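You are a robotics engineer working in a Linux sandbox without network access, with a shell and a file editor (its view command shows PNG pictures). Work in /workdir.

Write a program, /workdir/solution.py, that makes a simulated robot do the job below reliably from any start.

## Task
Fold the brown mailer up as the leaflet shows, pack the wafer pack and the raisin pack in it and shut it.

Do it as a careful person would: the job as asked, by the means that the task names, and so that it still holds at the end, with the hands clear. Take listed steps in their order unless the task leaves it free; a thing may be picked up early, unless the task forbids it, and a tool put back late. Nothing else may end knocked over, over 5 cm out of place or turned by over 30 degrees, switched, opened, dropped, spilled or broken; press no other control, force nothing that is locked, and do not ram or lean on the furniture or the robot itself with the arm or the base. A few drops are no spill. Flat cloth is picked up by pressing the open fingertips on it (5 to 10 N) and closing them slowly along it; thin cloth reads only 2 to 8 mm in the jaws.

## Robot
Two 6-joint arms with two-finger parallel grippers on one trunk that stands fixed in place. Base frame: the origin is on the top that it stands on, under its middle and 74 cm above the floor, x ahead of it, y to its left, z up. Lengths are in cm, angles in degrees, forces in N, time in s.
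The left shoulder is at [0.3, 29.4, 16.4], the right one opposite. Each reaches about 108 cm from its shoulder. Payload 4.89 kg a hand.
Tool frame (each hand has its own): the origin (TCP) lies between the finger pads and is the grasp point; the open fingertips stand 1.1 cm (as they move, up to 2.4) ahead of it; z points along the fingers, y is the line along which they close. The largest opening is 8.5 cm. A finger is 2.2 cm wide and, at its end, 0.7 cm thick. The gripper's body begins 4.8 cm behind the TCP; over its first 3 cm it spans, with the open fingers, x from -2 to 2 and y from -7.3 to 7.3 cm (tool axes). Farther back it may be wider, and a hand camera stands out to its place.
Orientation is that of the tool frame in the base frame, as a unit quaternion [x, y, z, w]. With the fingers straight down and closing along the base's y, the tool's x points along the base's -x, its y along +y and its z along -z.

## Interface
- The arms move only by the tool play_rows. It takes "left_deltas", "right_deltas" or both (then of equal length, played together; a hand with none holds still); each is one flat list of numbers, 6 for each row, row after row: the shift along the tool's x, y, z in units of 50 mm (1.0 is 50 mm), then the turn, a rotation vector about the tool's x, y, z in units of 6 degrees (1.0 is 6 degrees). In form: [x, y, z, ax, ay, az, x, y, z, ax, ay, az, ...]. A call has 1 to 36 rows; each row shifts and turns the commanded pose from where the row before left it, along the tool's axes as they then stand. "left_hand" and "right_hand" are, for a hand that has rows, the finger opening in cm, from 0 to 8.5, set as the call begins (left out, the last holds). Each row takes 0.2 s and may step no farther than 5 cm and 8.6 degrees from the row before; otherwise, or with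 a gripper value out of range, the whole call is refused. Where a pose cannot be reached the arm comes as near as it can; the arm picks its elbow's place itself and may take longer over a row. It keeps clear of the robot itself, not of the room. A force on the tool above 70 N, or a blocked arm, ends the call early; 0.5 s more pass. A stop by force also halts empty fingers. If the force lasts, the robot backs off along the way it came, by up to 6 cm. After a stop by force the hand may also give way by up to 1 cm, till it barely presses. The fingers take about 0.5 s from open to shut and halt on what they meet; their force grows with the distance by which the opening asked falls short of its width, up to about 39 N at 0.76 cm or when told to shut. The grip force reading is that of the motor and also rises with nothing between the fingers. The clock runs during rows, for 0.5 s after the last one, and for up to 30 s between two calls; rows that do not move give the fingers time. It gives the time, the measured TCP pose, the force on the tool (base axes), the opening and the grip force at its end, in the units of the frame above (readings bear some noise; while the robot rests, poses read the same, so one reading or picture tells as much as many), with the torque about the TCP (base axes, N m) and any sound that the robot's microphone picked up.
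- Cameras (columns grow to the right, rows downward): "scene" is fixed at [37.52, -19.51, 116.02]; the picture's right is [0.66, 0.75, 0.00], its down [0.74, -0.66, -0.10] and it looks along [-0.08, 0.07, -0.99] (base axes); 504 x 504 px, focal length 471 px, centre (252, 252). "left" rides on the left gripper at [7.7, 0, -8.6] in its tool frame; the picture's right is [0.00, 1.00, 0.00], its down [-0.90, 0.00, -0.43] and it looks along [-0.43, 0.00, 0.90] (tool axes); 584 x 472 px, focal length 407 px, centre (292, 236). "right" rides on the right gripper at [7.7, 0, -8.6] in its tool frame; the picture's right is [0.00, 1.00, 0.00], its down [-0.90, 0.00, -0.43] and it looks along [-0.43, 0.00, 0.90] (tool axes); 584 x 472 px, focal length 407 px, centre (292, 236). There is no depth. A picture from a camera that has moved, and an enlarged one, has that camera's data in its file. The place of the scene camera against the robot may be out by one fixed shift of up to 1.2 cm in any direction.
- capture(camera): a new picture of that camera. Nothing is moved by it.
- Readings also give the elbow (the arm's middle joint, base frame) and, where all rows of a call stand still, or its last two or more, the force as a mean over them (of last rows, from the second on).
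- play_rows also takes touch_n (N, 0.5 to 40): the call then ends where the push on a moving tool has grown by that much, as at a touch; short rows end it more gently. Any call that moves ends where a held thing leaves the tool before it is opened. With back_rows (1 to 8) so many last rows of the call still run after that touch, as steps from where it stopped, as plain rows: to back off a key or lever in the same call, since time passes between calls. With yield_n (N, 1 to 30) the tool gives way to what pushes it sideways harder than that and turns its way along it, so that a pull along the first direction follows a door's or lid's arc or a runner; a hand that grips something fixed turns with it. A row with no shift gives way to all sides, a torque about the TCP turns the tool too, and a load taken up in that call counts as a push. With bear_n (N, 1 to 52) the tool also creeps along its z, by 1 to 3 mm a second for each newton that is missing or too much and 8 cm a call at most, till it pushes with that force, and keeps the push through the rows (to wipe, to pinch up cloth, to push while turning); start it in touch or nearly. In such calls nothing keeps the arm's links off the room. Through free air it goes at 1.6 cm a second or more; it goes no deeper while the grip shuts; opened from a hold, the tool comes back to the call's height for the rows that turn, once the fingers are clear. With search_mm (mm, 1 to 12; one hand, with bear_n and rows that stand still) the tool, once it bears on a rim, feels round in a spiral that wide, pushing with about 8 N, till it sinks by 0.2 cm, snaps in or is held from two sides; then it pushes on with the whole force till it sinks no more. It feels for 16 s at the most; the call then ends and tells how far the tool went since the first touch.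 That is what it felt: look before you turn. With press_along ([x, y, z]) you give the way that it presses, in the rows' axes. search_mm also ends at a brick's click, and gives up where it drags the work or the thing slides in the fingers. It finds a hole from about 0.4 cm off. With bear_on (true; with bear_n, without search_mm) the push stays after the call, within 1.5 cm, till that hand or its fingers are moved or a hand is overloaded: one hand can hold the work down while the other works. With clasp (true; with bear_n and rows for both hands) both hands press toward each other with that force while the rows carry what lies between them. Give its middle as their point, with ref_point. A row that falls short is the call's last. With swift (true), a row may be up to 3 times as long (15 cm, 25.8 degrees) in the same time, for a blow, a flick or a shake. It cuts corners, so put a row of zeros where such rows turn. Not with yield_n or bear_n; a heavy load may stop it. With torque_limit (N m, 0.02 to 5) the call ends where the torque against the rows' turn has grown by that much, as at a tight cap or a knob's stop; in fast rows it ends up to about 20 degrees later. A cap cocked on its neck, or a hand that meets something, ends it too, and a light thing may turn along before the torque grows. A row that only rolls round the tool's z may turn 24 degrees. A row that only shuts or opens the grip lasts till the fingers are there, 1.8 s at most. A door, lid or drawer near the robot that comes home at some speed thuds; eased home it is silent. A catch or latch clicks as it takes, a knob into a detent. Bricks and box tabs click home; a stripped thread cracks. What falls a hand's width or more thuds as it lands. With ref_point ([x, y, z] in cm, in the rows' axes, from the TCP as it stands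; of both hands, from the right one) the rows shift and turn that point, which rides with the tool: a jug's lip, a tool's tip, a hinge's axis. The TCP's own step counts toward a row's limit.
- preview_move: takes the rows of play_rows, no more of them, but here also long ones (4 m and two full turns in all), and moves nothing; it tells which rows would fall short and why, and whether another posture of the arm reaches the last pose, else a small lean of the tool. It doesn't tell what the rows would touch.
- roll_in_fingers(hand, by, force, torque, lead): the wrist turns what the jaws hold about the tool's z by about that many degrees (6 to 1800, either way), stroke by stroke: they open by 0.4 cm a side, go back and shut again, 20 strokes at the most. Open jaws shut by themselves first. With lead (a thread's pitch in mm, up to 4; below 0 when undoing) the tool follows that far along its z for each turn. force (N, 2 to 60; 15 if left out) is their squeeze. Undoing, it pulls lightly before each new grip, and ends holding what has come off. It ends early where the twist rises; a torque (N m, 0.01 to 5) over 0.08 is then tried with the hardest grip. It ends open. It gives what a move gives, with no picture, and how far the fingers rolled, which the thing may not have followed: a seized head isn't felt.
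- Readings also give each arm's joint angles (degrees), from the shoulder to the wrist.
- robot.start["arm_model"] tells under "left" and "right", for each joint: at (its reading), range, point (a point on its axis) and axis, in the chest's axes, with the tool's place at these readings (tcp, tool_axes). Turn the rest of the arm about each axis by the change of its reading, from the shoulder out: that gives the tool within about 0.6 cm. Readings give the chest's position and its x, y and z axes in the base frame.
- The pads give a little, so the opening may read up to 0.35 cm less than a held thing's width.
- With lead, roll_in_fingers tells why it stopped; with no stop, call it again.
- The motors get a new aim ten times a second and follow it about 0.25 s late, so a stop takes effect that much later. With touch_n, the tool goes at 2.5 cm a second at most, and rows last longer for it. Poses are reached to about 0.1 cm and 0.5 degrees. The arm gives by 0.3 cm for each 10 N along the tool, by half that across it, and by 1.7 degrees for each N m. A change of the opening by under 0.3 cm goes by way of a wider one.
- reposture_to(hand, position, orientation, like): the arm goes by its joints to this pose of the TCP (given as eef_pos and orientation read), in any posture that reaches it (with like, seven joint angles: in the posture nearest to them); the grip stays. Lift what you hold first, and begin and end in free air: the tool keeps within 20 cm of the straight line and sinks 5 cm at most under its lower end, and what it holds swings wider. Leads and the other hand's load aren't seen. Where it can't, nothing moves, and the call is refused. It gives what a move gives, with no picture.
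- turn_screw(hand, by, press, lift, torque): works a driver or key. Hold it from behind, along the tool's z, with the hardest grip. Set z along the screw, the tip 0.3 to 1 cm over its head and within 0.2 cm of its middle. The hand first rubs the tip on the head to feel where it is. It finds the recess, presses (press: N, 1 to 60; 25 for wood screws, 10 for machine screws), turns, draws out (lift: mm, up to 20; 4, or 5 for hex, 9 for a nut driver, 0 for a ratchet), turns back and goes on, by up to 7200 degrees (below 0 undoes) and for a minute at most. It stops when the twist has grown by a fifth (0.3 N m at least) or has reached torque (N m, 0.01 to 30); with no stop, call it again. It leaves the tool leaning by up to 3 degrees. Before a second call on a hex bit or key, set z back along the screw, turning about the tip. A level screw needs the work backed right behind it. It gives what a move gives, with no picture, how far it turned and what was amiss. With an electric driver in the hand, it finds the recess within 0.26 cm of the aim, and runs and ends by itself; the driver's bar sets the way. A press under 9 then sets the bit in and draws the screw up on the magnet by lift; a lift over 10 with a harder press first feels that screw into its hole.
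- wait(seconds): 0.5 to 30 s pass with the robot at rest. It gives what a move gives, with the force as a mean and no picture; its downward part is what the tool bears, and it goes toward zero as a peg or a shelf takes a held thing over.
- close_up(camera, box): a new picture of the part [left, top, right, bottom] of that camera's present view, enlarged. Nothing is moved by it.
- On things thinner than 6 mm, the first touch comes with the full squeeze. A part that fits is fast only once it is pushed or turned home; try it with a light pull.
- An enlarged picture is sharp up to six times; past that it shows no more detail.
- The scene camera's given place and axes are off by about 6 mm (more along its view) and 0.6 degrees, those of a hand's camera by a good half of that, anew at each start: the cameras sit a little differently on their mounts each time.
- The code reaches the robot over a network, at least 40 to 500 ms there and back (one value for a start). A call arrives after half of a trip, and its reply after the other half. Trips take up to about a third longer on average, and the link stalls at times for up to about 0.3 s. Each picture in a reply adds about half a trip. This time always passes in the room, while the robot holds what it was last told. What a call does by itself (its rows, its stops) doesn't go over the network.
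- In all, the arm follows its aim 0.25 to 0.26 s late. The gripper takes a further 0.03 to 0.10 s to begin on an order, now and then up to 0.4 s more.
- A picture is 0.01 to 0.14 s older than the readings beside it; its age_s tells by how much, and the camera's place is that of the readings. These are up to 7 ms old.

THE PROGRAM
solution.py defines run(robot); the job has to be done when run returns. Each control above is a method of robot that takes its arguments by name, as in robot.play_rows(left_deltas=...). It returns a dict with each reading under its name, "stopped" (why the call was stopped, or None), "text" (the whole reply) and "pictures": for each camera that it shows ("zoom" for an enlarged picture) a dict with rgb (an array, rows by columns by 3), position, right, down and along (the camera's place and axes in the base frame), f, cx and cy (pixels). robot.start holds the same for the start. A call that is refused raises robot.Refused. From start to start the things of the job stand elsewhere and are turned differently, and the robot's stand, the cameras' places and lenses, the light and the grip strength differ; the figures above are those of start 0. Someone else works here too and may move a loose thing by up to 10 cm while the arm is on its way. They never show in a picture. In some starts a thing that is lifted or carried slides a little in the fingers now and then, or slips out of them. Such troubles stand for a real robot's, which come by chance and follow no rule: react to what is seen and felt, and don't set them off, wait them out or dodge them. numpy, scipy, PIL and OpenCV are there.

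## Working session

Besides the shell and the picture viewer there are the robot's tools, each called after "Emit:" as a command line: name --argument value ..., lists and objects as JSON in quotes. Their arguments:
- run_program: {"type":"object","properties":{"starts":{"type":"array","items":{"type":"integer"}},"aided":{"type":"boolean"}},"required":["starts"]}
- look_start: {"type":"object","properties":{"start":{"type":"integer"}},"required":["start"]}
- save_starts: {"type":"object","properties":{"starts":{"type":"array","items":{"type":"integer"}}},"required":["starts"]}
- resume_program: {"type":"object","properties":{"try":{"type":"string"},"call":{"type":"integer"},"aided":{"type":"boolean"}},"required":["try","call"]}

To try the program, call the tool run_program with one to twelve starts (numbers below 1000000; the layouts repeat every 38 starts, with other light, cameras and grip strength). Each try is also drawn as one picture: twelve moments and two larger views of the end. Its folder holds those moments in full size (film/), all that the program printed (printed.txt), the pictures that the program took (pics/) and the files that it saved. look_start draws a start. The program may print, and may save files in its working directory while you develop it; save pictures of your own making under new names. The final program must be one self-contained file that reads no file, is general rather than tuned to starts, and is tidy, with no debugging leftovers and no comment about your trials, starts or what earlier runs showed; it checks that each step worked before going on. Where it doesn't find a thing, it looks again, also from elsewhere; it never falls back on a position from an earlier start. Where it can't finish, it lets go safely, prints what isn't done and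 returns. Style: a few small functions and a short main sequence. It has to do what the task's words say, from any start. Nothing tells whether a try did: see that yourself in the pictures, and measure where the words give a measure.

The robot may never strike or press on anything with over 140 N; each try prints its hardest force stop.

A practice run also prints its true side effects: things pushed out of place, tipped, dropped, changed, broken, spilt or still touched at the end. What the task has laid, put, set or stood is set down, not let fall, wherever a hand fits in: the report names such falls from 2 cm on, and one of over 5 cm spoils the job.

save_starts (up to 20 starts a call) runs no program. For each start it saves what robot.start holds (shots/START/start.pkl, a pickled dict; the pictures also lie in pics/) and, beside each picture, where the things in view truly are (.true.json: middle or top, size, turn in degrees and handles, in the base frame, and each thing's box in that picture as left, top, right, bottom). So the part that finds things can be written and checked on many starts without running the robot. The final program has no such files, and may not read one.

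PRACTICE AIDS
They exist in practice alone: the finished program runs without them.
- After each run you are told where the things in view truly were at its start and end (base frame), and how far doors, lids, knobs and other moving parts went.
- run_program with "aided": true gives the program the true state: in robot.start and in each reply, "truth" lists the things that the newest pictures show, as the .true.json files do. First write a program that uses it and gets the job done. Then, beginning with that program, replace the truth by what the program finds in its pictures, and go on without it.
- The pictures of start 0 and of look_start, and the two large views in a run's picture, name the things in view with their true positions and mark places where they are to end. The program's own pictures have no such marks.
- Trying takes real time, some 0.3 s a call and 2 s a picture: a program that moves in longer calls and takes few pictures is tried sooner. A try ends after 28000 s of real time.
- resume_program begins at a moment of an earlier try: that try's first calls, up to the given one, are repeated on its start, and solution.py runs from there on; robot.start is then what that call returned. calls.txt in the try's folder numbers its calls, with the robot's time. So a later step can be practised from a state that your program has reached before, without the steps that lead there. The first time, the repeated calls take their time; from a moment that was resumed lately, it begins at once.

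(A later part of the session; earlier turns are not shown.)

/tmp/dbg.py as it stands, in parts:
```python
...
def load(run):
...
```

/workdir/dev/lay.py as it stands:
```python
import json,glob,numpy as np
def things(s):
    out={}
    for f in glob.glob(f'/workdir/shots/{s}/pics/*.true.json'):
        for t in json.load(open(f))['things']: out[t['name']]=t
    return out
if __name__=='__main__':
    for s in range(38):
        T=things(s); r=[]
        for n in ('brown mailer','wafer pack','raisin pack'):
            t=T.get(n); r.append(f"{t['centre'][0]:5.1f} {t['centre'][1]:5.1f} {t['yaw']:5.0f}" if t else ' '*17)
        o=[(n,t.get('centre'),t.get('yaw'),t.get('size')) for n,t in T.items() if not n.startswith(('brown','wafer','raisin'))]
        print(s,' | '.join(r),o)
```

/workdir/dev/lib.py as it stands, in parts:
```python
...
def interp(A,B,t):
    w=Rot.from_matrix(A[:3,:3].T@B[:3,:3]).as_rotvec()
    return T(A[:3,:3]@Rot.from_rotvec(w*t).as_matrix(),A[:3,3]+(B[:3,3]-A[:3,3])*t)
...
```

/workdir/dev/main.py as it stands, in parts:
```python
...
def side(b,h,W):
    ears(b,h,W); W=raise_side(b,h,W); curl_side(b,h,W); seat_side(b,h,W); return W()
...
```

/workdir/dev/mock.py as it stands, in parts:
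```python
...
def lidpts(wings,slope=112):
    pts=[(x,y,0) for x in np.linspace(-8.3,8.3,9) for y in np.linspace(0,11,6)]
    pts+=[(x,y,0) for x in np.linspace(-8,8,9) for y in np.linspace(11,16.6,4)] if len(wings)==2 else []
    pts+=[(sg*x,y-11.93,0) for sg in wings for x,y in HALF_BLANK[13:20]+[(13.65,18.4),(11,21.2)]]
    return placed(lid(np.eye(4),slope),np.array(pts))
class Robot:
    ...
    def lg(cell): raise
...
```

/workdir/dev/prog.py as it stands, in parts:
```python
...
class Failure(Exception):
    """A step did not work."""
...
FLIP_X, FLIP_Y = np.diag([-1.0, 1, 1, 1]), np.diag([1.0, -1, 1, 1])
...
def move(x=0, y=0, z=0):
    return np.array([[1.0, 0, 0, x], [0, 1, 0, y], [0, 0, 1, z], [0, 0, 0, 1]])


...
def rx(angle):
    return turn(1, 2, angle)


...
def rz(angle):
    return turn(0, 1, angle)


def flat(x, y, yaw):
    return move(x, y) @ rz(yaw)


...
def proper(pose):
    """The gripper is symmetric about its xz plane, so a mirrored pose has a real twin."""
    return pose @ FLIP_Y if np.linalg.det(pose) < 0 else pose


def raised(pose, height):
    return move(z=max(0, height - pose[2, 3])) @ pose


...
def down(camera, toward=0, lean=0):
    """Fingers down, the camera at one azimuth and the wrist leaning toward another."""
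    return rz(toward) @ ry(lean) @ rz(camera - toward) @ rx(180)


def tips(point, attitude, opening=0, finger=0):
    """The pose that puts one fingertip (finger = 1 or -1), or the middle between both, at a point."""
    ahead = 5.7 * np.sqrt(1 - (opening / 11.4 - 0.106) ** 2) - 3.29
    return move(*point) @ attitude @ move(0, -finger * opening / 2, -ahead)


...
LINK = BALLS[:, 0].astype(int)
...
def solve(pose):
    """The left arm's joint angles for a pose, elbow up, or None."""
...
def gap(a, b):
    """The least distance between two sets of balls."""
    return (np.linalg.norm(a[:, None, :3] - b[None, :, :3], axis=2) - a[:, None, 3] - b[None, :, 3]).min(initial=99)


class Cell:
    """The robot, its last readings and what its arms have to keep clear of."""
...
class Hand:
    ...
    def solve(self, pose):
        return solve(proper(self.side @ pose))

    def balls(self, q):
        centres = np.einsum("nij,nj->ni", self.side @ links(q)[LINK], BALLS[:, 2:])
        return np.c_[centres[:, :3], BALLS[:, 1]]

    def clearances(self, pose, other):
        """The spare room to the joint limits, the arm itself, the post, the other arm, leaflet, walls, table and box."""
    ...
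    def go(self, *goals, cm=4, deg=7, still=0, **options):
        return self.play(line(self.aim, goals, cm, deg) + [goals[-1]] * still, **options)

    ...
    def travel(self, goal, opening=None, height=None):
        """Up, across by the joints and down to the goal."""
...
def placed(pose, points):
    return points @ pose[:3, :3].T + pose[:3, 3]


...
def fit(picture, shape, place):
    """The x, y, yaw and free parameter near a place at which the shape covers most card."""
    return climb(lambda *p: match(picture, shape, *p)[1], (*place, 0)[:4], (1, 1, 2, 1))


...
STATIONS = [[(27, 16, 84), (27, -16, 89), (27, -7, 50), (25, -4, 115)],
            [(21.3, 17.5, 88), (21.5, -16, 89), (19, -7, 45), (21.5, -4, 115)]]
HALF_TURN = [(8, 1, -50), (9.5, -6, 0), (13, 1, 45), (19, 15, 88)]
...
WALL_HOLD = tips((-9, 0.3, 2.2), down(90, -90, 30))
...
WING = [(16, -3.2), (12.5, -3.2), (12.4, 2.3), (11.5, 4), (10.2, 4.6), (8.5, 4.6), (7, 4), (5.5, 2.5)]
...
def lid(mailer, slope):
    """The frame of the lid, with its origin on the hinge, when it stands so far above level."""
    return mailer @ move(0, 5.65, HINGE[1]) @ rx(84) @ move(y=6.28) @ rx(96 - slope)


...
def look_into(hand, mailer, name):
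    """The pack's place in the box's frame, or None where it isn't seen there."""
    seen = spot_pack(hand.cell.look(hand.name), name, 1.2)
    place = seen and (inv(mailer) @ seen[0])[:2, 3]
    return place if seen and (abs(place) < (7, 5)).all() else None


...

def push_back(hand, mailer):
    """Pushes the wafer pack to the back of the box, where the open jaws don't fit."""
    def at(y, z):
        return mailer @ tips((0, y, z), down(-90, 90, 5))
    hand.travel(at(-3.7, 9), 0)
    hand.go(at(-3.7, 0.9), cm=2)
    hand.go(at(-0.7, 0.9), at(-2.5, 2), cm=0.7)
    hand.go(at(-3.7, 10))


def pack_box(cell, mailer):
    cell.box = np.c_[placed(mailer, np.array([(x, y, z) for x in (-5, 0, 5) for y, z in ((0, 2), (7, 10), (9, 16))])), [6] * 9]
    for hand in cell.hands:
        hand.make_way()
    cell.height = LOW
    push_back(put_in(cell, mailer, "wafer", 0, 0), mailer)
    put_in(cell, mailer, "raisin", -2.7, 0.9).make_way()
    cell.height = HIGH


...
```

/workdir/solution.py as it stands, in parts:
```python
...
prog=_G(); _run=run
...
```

```bash
cd /workdir && cat dev/mock.py; cat dev/allmock.sh; cat /tmp/cl.py; nproc; grep -c ok /tmp/fz/a.txt; grep -v " ok " /tmp/fz/a.txt | cut -c1-250
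```

```text
"""kinematic dry run: python dev/mock.py starts..."""
import sys,pickle,time,copy,traceback,json,os; sys.path.insert(0,'/workdir/dev')
import prog
from prog import *
from lay import things
EXTRA=json.load(open('/workdir/dev/extra.json')) if os.path.exists('/workdir/dev/extra.json') else {}
LIDM=float(os.environ.get('LIDM',1.5))
def where():
    st=[f.name for f in traceback.extract_stack() if f.filename.endswith('prog.py')]
    return '>'.join([n for n in st if n not in('run','play','go','fold_box','fold_side','<lambda>')][-3:])
def lidpts(wings,slope=112):
    pts=[(x,y,0) for x in np.linspace(-8.3,8.3,9) for y in np.linspace(0,11,6)]
    pts+=[(x,y,0) for x in np.linspace(-8,8,9) for y in np.linspace(11,16.6,4)] if len(wings)==2 else []
    pts+=[(sg*x,y-11.93,0) for sg in wings for x,y in HALF_BLANK[13:20]+[(13.65,18.4),(11,21.2)]]
    return placed(lid(np.eye(4),slope),np.array(pts))
class Robot:
    class Refused(Exception): pass
    def __init__(s,n):
        s.start=pickle.load(open(f'/workdir/shots/{n}/start.pkl','rb')); s.r={k:v for k,v in s.start.items() if k!='pictures'}; s.t=0; s.calls=0; s.low={}
        T=things(n); s.P={k:flat(*T[k+' pack']['centre'][:2],T[k+' pack']['yaw']) if k+' pack' in T else flat(*EXTRA.get(f'{n}{k}',(18,36*(1 if (k=='raisin')==(T['brown mailer']['yaw']>0) else -1),30))) for k in PACKS}
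        s.M=flat(*T['brown mailer']['centre'][:2],T['brown mailer']['yaw']); s.leaf=T.get('mailer leaflet'); s.q={}; s.log=[]; s.ext=[0,0]; s.lidmin={}
    def wait(s,seconds): s.t+=seconds+0.3; return s.r
    def play_rows(s,**k):
        h='left' if 'left_deltas' in k else 'right'; hand=s.cell.hands[h=='right']; R=np.reshape(k[h+'_deltas'],(-1,6)); P=hand.pose; s.t+=0.2*len(R)+0.8; s.calls+=1
        assert len(R)<=36 and np.linalg.norm(R[:,:3],axis=1).max()<=1 and np.linalg.norm(R[:,3:],axis=1).max()<=8.6/6
        oth=hand.other.balls(hand.other.joints); w=where(); feet=s.cell.leaflet_feet; q0=hand.joints
        for r in R:
            D=move(*r[:3]*5); D[:3,:3]=Rotation.from_rotvec(r[3:]*6,degrees=True).as_matrix(); P=P@D
            c=hand.clearances(P,oth); q=hand.solve(P)
            if q is None: print('UNREACHABLE',w); raise SystemExit
            if abs(q-q0).max()>100: c[0]=-50
            q0=q; B=hand.balls(q); s.ext=[min(s.ext[0],(B[:,0]-B[:,3]).min()),max(s.ext[1],(B[:,0]+B[:,3]).max())]
            if s.leaf:
                B=hand.balls(q); L=placed(inv(flat(*s.leaf['centre'][:2],s.leaf['yaw'])),B[:,:3]); c[4]=(np.max([(0.5*L[:,2]-(L[:,1]+9.65))/1.12,L[:,2]-26.5,abs(L[:,0])-21],axis=0)-B[:,3]).min()
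            c=np.r_[c,9]
            if len(s.cell.box) and getattr(s,'lid',None) is not None and ('deliver' in w or 'push_back' in w or 'pick' in w or 'lay' in w):
                pts=np.vstack([placed(s.M,np.array([a+(b-a)*t for pan in box_shape(114)(0)[5:] for a,b in zip(pan,np.roll(pan,1,0)) for t in np.linspace(0,1,8)])),placed(s.M,lidpts([]))])
                g=gap(hand.balls(q)[LINK==5],np.c_[pts,np.zeros(len(pts))])
                if g<float(os.environ.get('TL',-9)): A=hand.balls(q)[LINK==5]; i=np.argmin([gap(a[None],np.c_[pts,np.zeros(len(pts))]) for a in A]); print(w,h,round(g,1),(inv(s.M)@P)[:3,3].round(1),BALLS[LINK==5][i][1:5],placed(inv(s.M),A[i,:3]).round(1))
                if g<-0.6: s.low[(w,h[0],'toollid')]=min(s.low.get((w,h[0],'toollid'),9),g)
            if getattr(s,'lid',None) is not None:
                if 'slide_box' in w and 'press' not in w: s.F=P@inv(proper(s.F0@WALL_HOLD))@s.F0
                pts=placed(s.F,lidpts(s.lid)); c[-1]=gap(hand.balls(q)[LINK<5],np.c_[pts,np.zeros(len(pts))])-LIDM-0.6; s.lidmin[(w.split('>')[0],h[0])]=min(s.lidmin.get((w.split('>')[0],h[0]),99),c[-1]+LIDM+0.6)
            for i,n in enumerate('lim self post other leaf wall table box low lid'.split()):
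                if n=='low': continue
                if c[i]<(float(os.environ.get('WM',-0.6)) if n=='wall' else -0.6) and s.calls>6 and not (w.startswith(('raise_back','raise_front')) and n=='leaf' and c[i]>-1.2): s.low[(w,h[0],n)]=min(s.low.get((w,h[0],n),9),c[i])
        s.r=dict(s.r,text='click, click',stopped=None); s.r[h+'_eef_pos']=P[:3,3]; s.r[h+'_orientation']=Rotation.from_matrix(P[:3,:3]).as_quat(); s.r[h+'_contact_force']=[0,0,0]
        if h+'_hand' in k: s.r[h+'_opening']=k[h+'_hand']+(0.7 if 'pick' in w else 0) or (0 if 'hold>travel' in w else 0.9)
        return s.r
def fuzz(R,seed):
    g=np.random.default_rng(seed); x,y,a=unflat(R.M); A=a>0
    def free(pts,post=6):
        return np.hypot(pts[:,0]-6,abs(pts[:,1])-42).min()>8.5 and np.hypot(pts[:,0],pts[:,1]).min()>post
    for _ in range(200):
        M=flat(x+g.uniform(-2,2),y+g.uniform(-3,3),a+g.uniform(-10,10))
        if 55<abs(unflat(M)[2])<130: break
    R.M=M; front=max(placed(M,BLANK)[:,0].max(),33) if A else 33
    for k,P in R.P.items():
        l,w=PACKS[k]; rim=np.array([(u*l,v*w,0) for u in np.linspace(-.5,.5,7) for v in(-.5,.5)])
        for _ in range(500):
            Q=flat(*P[:2,3]+g.uniform(0,9)*polar(g.uniform(0,360)),g.uniform(-180,180)); pts=placed(Q,rim)
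            if free(pts) and pts[:,0].max()<front+2 and pts[:,0].min()>-6 and abs(pts[:,1]).max()<max(52,abs(P[1,3])+5) and all(cv2.pointPolygonTest(BLANK[:,:2].astype(np.float32),p,True)<-1.5 for p in placed(inv(M),pts)[:,:2].tolist()): R.P[k]=Q; break
    R.log.append('['+' | '.join(','.join(f'{v:.0f}' for v in unflat(P)) for P in (R.M,*R.P.values()))+']')
def dry(n,verbose=False):
    R=Robot(n%38)
    if n>=38: fuzz(R,n)
    pass; saved=dict(vars(prog)); init=Cell.__init__; look=Cell.look
    def ini(s,r): init(s,r); R.cell=s
    Cell.__init__=ini; Cell.look=lambda s,c:{'cam':c}
    def chk(ok,t):
        if not ok and any(w in t for w in('reach','way','view')): raise Failure(t)
    prog.check=chk; prog.search_blank=lambda p:unflat(R.M); prog.fit=lambda p,s,pl:np.r_[unflat(R.M),0]; prog.match=lambda *a:(1,1)
    prog.spot_pack=lambda p,name,z=0:(R.P[name],True)
    def scoop(hand,flap,height=14):
        hand.travel(flap.at((flap.length+0.5,1.2)),5,height); hand.go(flap.at((flap.length-0.7,0))); hand.go(flap.at(flap.length*polar(68))); hand.go(flap.under(25)); R.t+=14; prog.take(hand,flap)
    prog.scoop=scoop
    def drag(*a,**k):
        p=saved['drag_blank'](*a,**k); R.M=flat(*p); return p
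    prog.drag_blank=drag
    def pack(cell,m): R.M=m; saved['pack_box'](cell,m)
    prog.pack_box=pack
    def after(name,fn):
        def g(*a,**k):
            r=saved[name](*a,**k); fn(r,*a); return r
        setattr(prog,name,g)
    def setlid(r,hand,*a): R.F=hand.facing(r); R.lid=[1,-1]
    after('raise_back_wall',setlid)
    def slide_box(hand,place,newtons=25):
        R.F0=R.F=hand.other.facing(R.F); return saved['slide_box'](hand,place,newtons)
    prog.slide_box=slide_box
    def wing(r,hand,held): R.F=held(); R.lid=[-1] if len(R.lid)==2 else []
    after('fold_wing',wing)
    def tk(hand,mailer):
        if len(R.lid)==1: R.F=R.F@FLIP_X; R.lid=[1]
        saved['take_over'](hand,mailer)
    prog.take_over=tk
    def sw(*a): R.lid=None; saved['swing_lid'](*a)
    prog.swing_lid=sw
    def lg(cell): raise
    prog.let_go=lg
    def plan(near,mailer,places):
        r=saved['plan_drag'](near,mailer,places)
        if r: F=inv(near.facing(mailer)); t=F@r[1]@[0,0,1.1,1]; R.log.append(f"DRAG{near.name[0]}({t[0]:.0f},{t[1]:.0f})@{(F@r[2].crease)[0,3]:.0f}/{np.degrees(np.arcsin(-r[3][0][2,2])):.0f}")
        return r
    prog.plan_drag=plan
    def nudge(cell,m):
        saved['nudge'](cell,m); spot=m@move(y=14 if m[0,1]>0 else -2); way=np.array([18 if m[0,1]>0 else 26,np.clip(spot[1,3],-12,12)])-spot[:2,3]; R.M=move(*0.9*way)@R.M; R.log.append('nudge')
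    prog.nudge=nudge
    def pick(name,pack,hand,grasp,span,way):
        r=saved['pick'](name,pack,hand,grasp,span,way)
        if r[0]: R.P[name]=move(z=-3)@way[-1]
        y=abs(way[-1][1,3]); R.log.append(f"{name[0]}{'P' if y>40 else 'H' if y>20 else 'B'}:{hand.name[0]}{np.degrees(np.arccos(-grasp[2,2])):.0f}"+(f"t{wrap(unflat(grasp@ry(0)@rz(90))[2],90):.0f}" if abs(grasp[0,1]*grasp[1,1])>0.01 else '')+('' if r[0] else '!')); return r
    prog.pick=pick
    t=time.time()
    try: prog.run(R); end='ok'
    except Failure as e: end='FAIL '+str(e)+' @'+'>'.join(f.name for f in traceback.extract_tb(e.__traceback__)[2:])
    vars(prog).update(saved); Cell.__init__=init; Cell.look=look
    print(n,end,f'x{R.ext[0]:.0f}..{R.ext[1]:.0f}',f'{R.t:.0f}s {R.calls} calls cpu {time.time()-t:.0f}',' '.join(R.log),'|',' '.join(f'{w}:{h}:{k}={v:.1f}' for (w,h,k),v in R.low.items()),flush=True)
if __name__=='__main__':
    for n in sys.argv[1:]: dry(int(n))
cd /workdir; n=$#; h=$(( (n+1)/2 ))
(timeout 560 python dev/mock.py ${@:1:$h} > /tmp/m1.txt 2>&1 & timeout 560 python dev/mock.py ${@:$h+1} > /tmp/m2.txt 2>&1; wait); cat /tmp/m1.txt /tmp/m2.txt | sed 's/raise_back_wall>overbend:l:other=-2.0//'
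import sys,pickle; sys.path.insert(0,'/workdir/dev')
from prog import *
np.set_printoptions(precision=1,suppress=True,linewidth=200)
run=sys.argv[1]
rec=pickle.load(open(f'/workdir/runs/{run}/replies.pkl','rb'))
class R: start=rec[0][2]
cell=Cell(R)
for n in map(int,sys.argv[2:]):
    name,k,r=rec[n]; cell.reading=r
    print(n,name,{a:(v if not isinstance(v,list) else len(v)) for a,v in k.items()})
    print('  ',[l for l in r['text'].split('\n') if 'reach' in l or 'stopp' in l or 'joint' in l or 'elbow' in l])
    for h in cell.hands:
        print('  ',h.name,h.pose[:3,3],h.pose[:3,2],h.joints,h.clearances(h.pose,h.other.balls(h.other.joints)))
2
188
54 FAIL there is no way to take the raisin pack @run>fetch>drag>drag_blank>park>move_pack>chk x-25..71 58s 24 calls cpu 7 [22,5,71 | 16,-23,-16 | 4,31,153] DRAGl(-1,5)@3/54 wP:l30 | 
70 FAIL there is no way to take the wafer pack @run>pack>pack_box>put_in>move_pack>chk x-27..67 566s 212 calls cpu 9 [20,-3,94 | -1,-32,-119 | 2,27,-129] DRAGl(-1,5)@6/54 rP:l42 | raise_back_wall>overbend:l:other=-2.0
```

```bash
cd /workdir && tail -30 runs/099_start223/log.txt | cut -c1-330; cat dev/inline.py; cat dev/sum.py
```

```text
255 fold_side>seat_tabs   r:24.3,7.2,11.0 F-0,-0,0 o2.99/0 | 
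256 rest>travel   r:29.9,-24.9,29.0 F-2,1,0 o2.99/0 | 
257 rest>travel   r:30.0,-25.0,28.1 F-0,-0,0 o2.99/0 | 
258 slide_box   l:22.3,25.0,3.9 F1,-0,0 o0.93/38 | 
259 slide_box   l:13.2,14.0,4.2 F1,1,-0 o0.93/38 | 
260 slide_box>press   l:13.2,14.0,3.5 F0,0,-0 o0.93/38 | 
261 press>bear   l:13.3,13.9,3.5 F-0,0,16 o0.93/38 | !! left hand out of reach, approached as far as the arm can: row 2 (row 2: the arm would meet the robot's body; short by 0.0 cm and 0.0 degrees)
262 fold_wing>travel   r:22.0,-15.3,29.0 F-0,-0,-1 o5.01/0 | 
263 fold_wing>travel   r:22.0,-15.3,8.9 F0,-0,-0 o5.01/0 | 
264 fold_wing   r:18.3,-4.3,11.3 F1,-0,0 o5.01/1 | 
265 fold_wing   r:18.4,-4.2,11.5 F2,0,-0 o3.02/1 | 
266 fold_wing   r:18.4,-4.2,11.5 F1,0,1 o1.58/1 | 
267 fold_wing   r:18.4,-4.2,11.5 F1,3,1 o0.79/2 | 
268 fold_wing wait   | 
269 fold_wing   r:24.6,-8.6,11.9 F1,0,-0 o5.0/0 | 
270 fold_tuck_flap>travel   r:13.3,-7.7,29.0 F-1,0,-1 o8.52/0 | 
271 fold_tuck_flap>travel   r:12.2,-6.3,29.1 F-1,1,-0 o8.52/0 | 
272 fold_tuck_flap>travel   r:12.3,-6.4,26.2 F0,-0,1 o8.52/0 | 
273 fold_tuck_flap   r:14.0,-4.5,19.9 F-0,-1,1 o8.52/0 | 
274 fold_tuck_flap>grip   r:14.0,-4.5,19.9 F-0,-0,1 o0.3/32 | 
275 fold_tuck_flap   r:16.4,-2.3,16.5 F2,-2,4 o0.34/33 | 
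276 fold_tuck_flap wait   | 
277 fold_tuck_flap   r:16.4,-2.3,16.6 F1,-0,2 o0.28/32 | !! stopped in row 2 (left hand): the arm was blocked (arm near the robot's body); the commanded pose is now the measured one
278 fold_tuck_flap>press   l:13.5,13.9,3.2 F-1,0,2 o0.93/38 | !! stopped in row 1 (left hand): the arm was blocked (arm near the robot's body); the commanded pose is now the measured one
279 back_off>grip   l:13.5,13.9,3.2 F-0,1,0 o5.48/0 | 
280 let_go>back_off   l:15.3,15.7,7.5 F0,1,0 o5.48/0 | 
281 let_go   l:15.1,15.7,29.0 F0,0,0 o5.48/0 | 
282 back_off>grip   r:16.4,-2.3,16.6 F-1,-0,1 o5.57/0 | 
283 let_go>back_off   r:19.9,1.1,17.6 F1,-1,0 o5.57/0 | 
284 let_go   r:19.8,1.1,29.1 F-0,-0,0 o5.57/0 | 
"""writes solution.py = prog.py + an inline call logger (needs no other file)"""
p=open('/workdir/dev/prog.py').read(); t=open('/workdir/dev/trace_dev.py').read()
t=t.replace('"""logging proxy for practice runs"""\n','').replace("sys.path.insert(0,'/workdir/dev')\nimport prog\n",
"class _G:\n    def __getattr__(s,n): return globals()[n]\n    def __setattr__(s,n,v): globals()[n]=v\nprog=_G(); _run=run\n")
t=t.replace("f.filename.endswith('prog.py')","f.filename==_run.__code__.co_filename and f.lineno<=%d"%p.count('\n'))
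a=t.index("        s.old=pickle.load"); b=t.index("        s.rec=s.old[:1]")
t=t[:a]+"        s.old=[('start',{},robot.start)]\n"+t[b:]
a=t.index("    def swap(s):"); b=t.index("    def say(")
t=t[:a]+"    def swap(s): pass\n"+t[b:]
t=t.replace("P=Proxy(robot,resume); P.swap()","P=Proxy(robot,resume); instrument(P)").replace("prog.run(P)","_run(P)").replace("; pickle.dump(P.versions,open('versions.pkl','wb'))","")
t+="def run(robot): traced(robot,None)\n"
open('/workdir/solution.py','w').write(p+'\n\n# ==== LOGGER\n'+t)
"""short digest of runs: python dev/sum.py runs/096*"""
import sys,re
for d in sys.argv[1:]:
    L=open(d+'/log.txt').read().split('\n'); print('==',d,[l for l in open(d+'/printed.txt').read().split('\n') if 'Not done' in l or 'FAILED' in l])
    for i,l in enumerate(L):
        if re.search(r'look_into \S|find_box |find_blank \S+,|pick>grip|deliver>grip|left-tool.*|thud',l) and ('left-tool' not in l or 'carry' in l or 'deliver' in l or 'drag' in l or 'slide' in l) and 'capture' not in l: print('  ',l.strip()[:130])
    st=[l for l in L if 'seat_tabs' in l]; print('   seat calls',len(st),'bear',sum('bear' in l for l in st),'clicks',[l.split()[0] for l in L if 'click' in l],'scoop passes',sum('scoop>take' in l and i%1==0 for i,l in enumerate(L)),'nudges',sum('nudge>travel' in l for l in L)//2)
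```

```bash
cd /workdir && cat > /tmp/ws.py <<'E'
import sys,pickle; sys.path.insert(0,'/workdir/dev')
from prog import *
import mock
np.set_printoptions(precision=1,suppress=True,linewidth=200)
class R: start=pickle.load(open('/workdir/shots/3/start.pkl','rb'))
cell=Cell(R); cell.leaflet_feet=[34.5]; cell.walls=np.array([[-99,-95],[60.5,62]])
L,Rr=cell.hands
def ev(place):
    M=Rr.side@flat(*place)
    hold=move(z=-1.0)@M@WALL_HOLD
    ch=L.clearances(proper(hold),np.empty((0,4))); q=L.solve(hold); arm=L.balls(q)
    fr=lid(M,114)
    def at(x,out,opening=5): return fr@tips((x,4.5,out-opening/2),rz(112)@rx(-90),opening)
    wing=[raised(at(*WING[0]),29)]+[at(*k) for k in WING]+[at(5.3,0.55,0.8)]
    def tk(angle,out=1.2): return lid(M,np.interp(angle,(65,112),(112,122)))@move(4.5,10.96)@rx(angle)@tips((0,out,0),rx(90))
    tuck=[raised(tk(0,8),29),tk(0,8)]+[tk(a) for a in (0,20,40,60,80,100,112)]+[tk(65,7.5),move(z=8)@tk(65,7.5)]
    p=M@FLIP_X@WALL_HOLD; tko=[raised(p@move(z=-7),14),p@move(z=-7),p]
    pts=placed(M,mock.lidpts([1,-1]))
    out=[]
    for path in wing,tuck,tko:
        out.append(np.min([Rr.clearances(proper(P),arm)[:5] for P in path],axis=0))
    print(place,'hold',ch[:5],'elbow',round(q[2],1),'lidgap',round(gap(arm[LINK<5],np.c_[pts,np.zeros(len(pts))]),1),'| wing',out[0],'tuck',out[1],'take',out[2])
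for p in [(19,-7,45),(19,-6,45),(19,-5.5,45),(19,-5,45),(20,-6,45),(20,-5.5,45),(19.5,-5.5,45),(19.5,-5.5,41),(19.5,-7,40),(19.5,-6,40),(19.5,-5,48),(19,-4,48),(19,-4,45),(27,-7,50)]: ev(p)
E
python /tmp/ws.py; python /tmp/cl.py 099_start223 261 277
```

```text
(19, -7, 45) hold [ 3.3 -0.2  9.  94.5 16.4] elbow 158.7 lidgap 11.2 | wing [14.2  1.1  9.8  8.9  2.6] tuck [23.6 11.6  4.3  0.2  2. ] take [58.9 23.8 10.1  0.6  5.4]
(19, -6, 45) hold [ 4.1  0.4  8.4 94.5 16.4] elbow 157.9 lidgap 12.4 | wing [13.9  0.2 10.1  8.9  2.6] tuck [22.6 11.1  5.   0.1  2.1] take [57.4 23.5 10.5  0.6  5.5]
(19, -5.5, 45) hold [ 4.5  0.7  8.  94.5 16.4] elbow 157.5 lidgap 13.1 | wing [13.8 -0.3 10.2  8.9  2.6] tuck [22.  10.8  5.4  0.1  2.2] take [56.6 23.4 10.7  0.6  5.5]
(19, -5, 45) hold [ 4.9  1.   7.7 94.5 16.4] elbow 157.1 lidgap 13.7 | wing [13.6 -0.7 10.4  8.9  2.6] tuck [21.5 10.6  5.7  0.1  2.2] take [55.9 23.3 10.9  0.6  5.5]
(20, -6, 45) hold [ 5.   1.1  9.1 94.5 15.6] elbow 157.0 lidgap 12.5 | wing [15.3  1.2 11.   8.9  1.7] tuck [22.6 11.1  5.7  0.1  1.4] take [58.2 23.7 10.5  0.6  4.6]
(20, -5.5, 45) hold [ 5.4  1.3  8.7 94.5 15.6] elbow 156.6 lidgap 13.1 | wing [15.2  0.7 11.2  8.9  1.7] tuck [22.1 10.9  6.1  0.1  1.4] take [57.5 23.6 10.7  0.6  4.6]
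(19.5, -5.5, 45) hold [ 4.9  1.   8.4 94.5 16. ] elbow 157.1 lidgap 13.1 | wing [14.5  0.2 10.7  8.9  2.2] tuck [22.  10.8  5.7  0.1  1.8] take [57.  23.5 10.7  0.6  5.1]
(19.5, -5.5, 41) hold [ 3.4 -0.   7.8 94.5 16.4] elbow 158.6 lidgap 14.2 | wing [18.9  2.8 11.4  8.9 -0.2] tuck [21.3 10.5  6.6  0.1  2.1] take [58.5 23.7 10.3  0.6  4.7]
(19.5, -7, 40) hold [ 1.9 -1.2  8.6 94.5 16.5] elbow 160.1 lidgap 12.6 | wing [20.5  4.6 11.3  8.9 -0.9] tuck [22.7 11.2  6.   0.1  2.1] take [61.2 24.1  9.6  0.6  4.6]
(19.5, -6, 40) hold [ 2.6 -0.6  8.  94.5 16.5] elbow 159.4 lidgap 13.9 | wing [20.2  3.8 11.5  8.9 -0.9] tuck [21.7 10.7  6.3  0.1  2.2] take [59.6 23.9 10.   0.6  4.6]
(19.5, -5, 48) hold [ 6.5  2.   8.5 94.5 15.7] elbow 155.5 lidgap 12.9 | wing [11.1 -2.1 10.3  8.9  3.7] tuck [22.2 10.9  5.1  0.2  1.6] take [55.2 23.1 11.2  0.6  5.4]
(19, -4, 48) hold [ 7.   2.2  7.5 94.5 16.2] elbow 155.0 lidgap 14.2 | wing [10.2 -3.5 10.1  8.9  4.2] tuck [21.2 10.4  5.6  0.1  2.1] take [53.3 22.7 11.6  0.6  5.9]
(19, -4, 45) hold [ 5.8  1.5  7.1 94.5 16.4] elbow 156.2 lidgap 15.0 | wing [13.4 -1.5 10.7  8.9  2.6] tuck [20.5 10.   6.5  0.1  2.3] take [54.4 23.  11.3  0.6  5.5]
(27, -7, 50) hold [13.7  6.3 14.5 94.5  8.8] elbow 148.3 lidgap 11.7 | wing [19.7  6.  14.4  8.9 -1.9] tuck [25.8 12.8  8.5  0.3 -1.8] take [64.8 24.5 11.1  0.6 -1.1]
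261 play_rows {'left_deltas': 30, 'bear_n': 25, 'press_along': 3, 'bear_on': True}
   ['left_joint angles: [18.1, -19.1, 0.0, 158.4, 124.1, 62.8, 58.8]', 'left_elbow: [-7.3, 45.63, 56.62]', "left hand out of reach, approached as far as the arm can: row 2 (row 2: the arm would meet the robot's body; short by 0.0 cm and 0.0 degrees)", 'right_joint angles: [8.3, -32.8, 0.0, 122.7, 89.9, 90.1, -81.4]', 'right_elbow: [-16.88, -44.64, 52.0]', "left joints allow a turn about the tool's z of: [230.0, -110.0]"]
   left [13.3 13.9  3.5] [-0.4 -0.4 -0.9] [ 18.  -19.1 158.3 123.9  62.8  58.8] [ 3.7  0.1  9.3 27.3 16.4  9.  17.  98.  97. ]
   right [ 30. -25.  28.] [ 0. -0. -1.] [  8.3 -32.8 122.7  89.9  90.1 -81.4] [39.3 14.7 14.4 27.3 13.8  3.3 45.2 98.  97. ]
277 play_rows {'right_deltas': 42}
   ['left_joint angles: [17.9, -18.4, 0.0, 158.7, 125.5, 62.8, 58.9]', 'left_elbow: [-6.94, 45.55, 56.8]', 'right_joint angles: [51.7, 36.5, 0.0, 83.4, 41.1, 82.9, -88.3]', 'right_elbow: [21.06, -21.54, 50.66]', "right joints allow a turn about the tool's z of: [260.0, -80.0]", "stopped in row 2 (left hand): the arm was blocked (arm near the robot's body); the commanded pose is now the measured one"]
   left [13.5 13.9  3.2] [-0.4 -0.4 -0.9] [ 17.9 -18.5 158.7 125.4  62.8  58.9] [ 3.3 -0.2  9.3  0.6 16.2  9.1 16.8 98.  97. ]
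   right [16.4 -2.3 16.6] [-0.7 -0.7 -0.2] [ 51.8  36.5  83.4  41.1  82.9 -88.2] [69.4 17.9  6.7  0.6  2.1 12.8 13.2 98.  97. ]
```

```bash
cd /workdir && python - <<'E'
p=open('dev/prog.py').read()
a=p.index('def push_back(hand, mailer):'); b=p.index('def pack_box(')
p=p[:a]+'''def push_back(hand, mailer):
    """Feels for the gap in front of the wafer pack and pushes the pack to the back, where the open jaws don't fit."""
    def at(y, z):
        return mailer @ tips((0, y, z), down(-90, 90, 5))
    hand.travel(at(-3.3, 10), 0)
    for y in -3.9, -4.3, -4.7, -3.5:
        hand.go(at(-3.3, 4.5), at(y, 3.3), cm=2)
        if not hand.go(at(y, 0.9), cm=0.4, touch_n=4)["stopped"]:
            hand.go(at(-0.7, 0.9), at(-2.5, 2), cm=0.7)
        hand.go(at(-3.3, 4.5), at(-3.3, 10))
        place = look_into(hand, mailer, "wafer")
        if place is not None and place[1] > 1:
            return
    raise Failure("the wafer pack did not go to the back of the box")


'''+p[b:]
p=p.replace('(19, -7, 45), (21.5, -4, 115)','(20, -6, 45), (21.5, -4, 115)')
open('dev/prog.py','w').write(p)
m=open('dev/mock.py').read()
if 'look_into' not in m:
    m=m.replace("    def lg(cell): raise","    prog.look_into=lambda *a:np.array([0,2.0])\n    def lg(cell): raise")
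    open('dev/mock.py','w').write(m)
E
awk 'length>120' dev/prog.py | wc -l; awk 'length>130' dev/prog.py | wc -l; bash dev/allmock.sh 3 8 17 18 27 33 0 2 | cut -c1-700
```

```text
39
9
3 ok x-28..52 814s 310 calls cpu 19 nudge DRAGl(-5,15)@-0/90 DRAGl(-1,6)@3/72 rP:r42 wB:l30 rB:r8 | drag_blank>make_way>travel:r:other=-1.7 raise_back_wall>overbend:r:other=-2.0 hold>travel:r:lid=-1.8 hold>press:r:lid=-1.8 hold>press>bear:r:lid=-1.8 fold_ears:l:post=-0.9 take_over>rest>travel:r:lid=-1.8 slide_box:l:lid=-1.6 slide_box>press:l:lid=-1.3 slide_box>press>bear:l:lid=-1.3
8 ok x-28..55 874s 337 calls cpu 16 wP:l30 rP:l30 nudge DRAGl(-5,15)@0/90 DRAGl(-1,6)@3/72 wB:l30 rH:r15 rB:l0 | drag_blank>make_way>travel:r:other=-1.7 raise_back_wall>overbend:r:other=-2.0 hold>travel:r:lid=-1.8 hold>press:r:lid=-1.8 hold>press>bear:r:lid=-1.8 fold_ears:l:post=-0.9 take_over>rest>travel:r:lid=-1.8 slide_box:l:lid=-1.6 slide_box>press:l:lid=-1.3 slide_box>press>bear:l:lid=-1.3
17 ok x-28..52 833s 323 calls cpu 19 wP:l30 rP:r42 nudge DRAGr(-5,15)@-0/90 DRAGr(-1,6)@3/72 wB:l30 rB:r8 | drag_blank>make_way>travel:l:other=-1.7 hold>press>bear:l:leaf=-0.7 raise_back_wall>overbend:r:other=-2.0 hold>travel:r:lid=-1.8 hold>press:r:lid=-1.8 hold>press>bear:r:lid=-1.8 fold_ears:l:post=-0.9 take_over>rest>travel:r:lid=-1.8 slide_box:l:lid=-1.6 slide_box>press:l:lid=-1.3 slide_box>press>bear:l:lid=-1.3 fold_ears:r:leaf=-0.9
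18 ok x-28..52 795s 310 calls cpu 16 DRAGl(-5,15)@0/90 rP:r15 DRAGl(-1,6)@3/72 wB:l30 rH:r15 rB:l0 | drag_blank>hold>travel:r:other=-1.1 drag_blank>make_way>travel:r:other=-1.7 raise_back_wall>overbend:r:other=-2.0 hold>travel:r:lid=-1.8 hold>press:r:lid=-1.8 hold>press>bear:r:lid=-1.8 fold_ears:l:post=-0.9 take_over>rest>travel:r:lid=-1.8 slide_box:l:lid=-1.6 slide_box>press:l:lid=-1.3 slide_box>press>bear:l:lid=-1.3
27 ok x-30..52 827s 322 calls cpu 20 DRAGl(-5,15)@0/90 wP:l30 rP:r15 DRAGl(-1,6)@3/72 wB:l30 rH:r15 rB:l0 | drag_blank>make_way>travel:r:other=-1.7 raise_back_wall>overbend:r:other=-2.0 hold>travel:r:lid=-1.8 hold>press:r:lid=-1.8 hold>press>bear:r:lid=-1.8 fold_ears:l:post=-0.9 take_over>rest>travel:r:lid=-1.8 slide_box:l:lid=-1.6 slide_box>press:l:lid=-1.3 slide_box>press>bear:l:lid=-1.3
33 ok x-31..52 805s 310 calls cpu 13 DRAGl(-5,15)@0/90 rP:r30 DRAGl(-1,6)@3/72 wB:l30 rH:r15 rB:l0 | drag_blank>make_way>travel:r:other=-1.7 raise_back_wall>overbend:r:other=-2.0 hold>travel:r:lid=-1.8 hold>press:r:lid=-1.8 hold>press>bear:r:lid=-1.8 fold_ears:l:post=-0.9 take_over>rest>travel:r:lid=-1.8 slide_box:l:lid=-1.6 slide_box>press:l:lid=-1.3 slide_box>press>bear:l:lid=-1.3
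0 ok x-29..61 741s 291 calls cpu 9 DRAGl(-1,2)@6/54 rP:l30 wB:r30 rH:l15 rB:r0 | 
2 ok x-29..65 783s 309 calls cpu 9 DRAGl(-1,6)@3/54 wP:l42 rP:r30 wB:r15 rH:l15 rB:r0 | 
```

```bash
cd /workdir && cp dev/prog.py dev/prog_100.py && python dev/inline.py && python -c "import ast;ast.parse(open('solution.py').read())"
```

```text
(no output)
```

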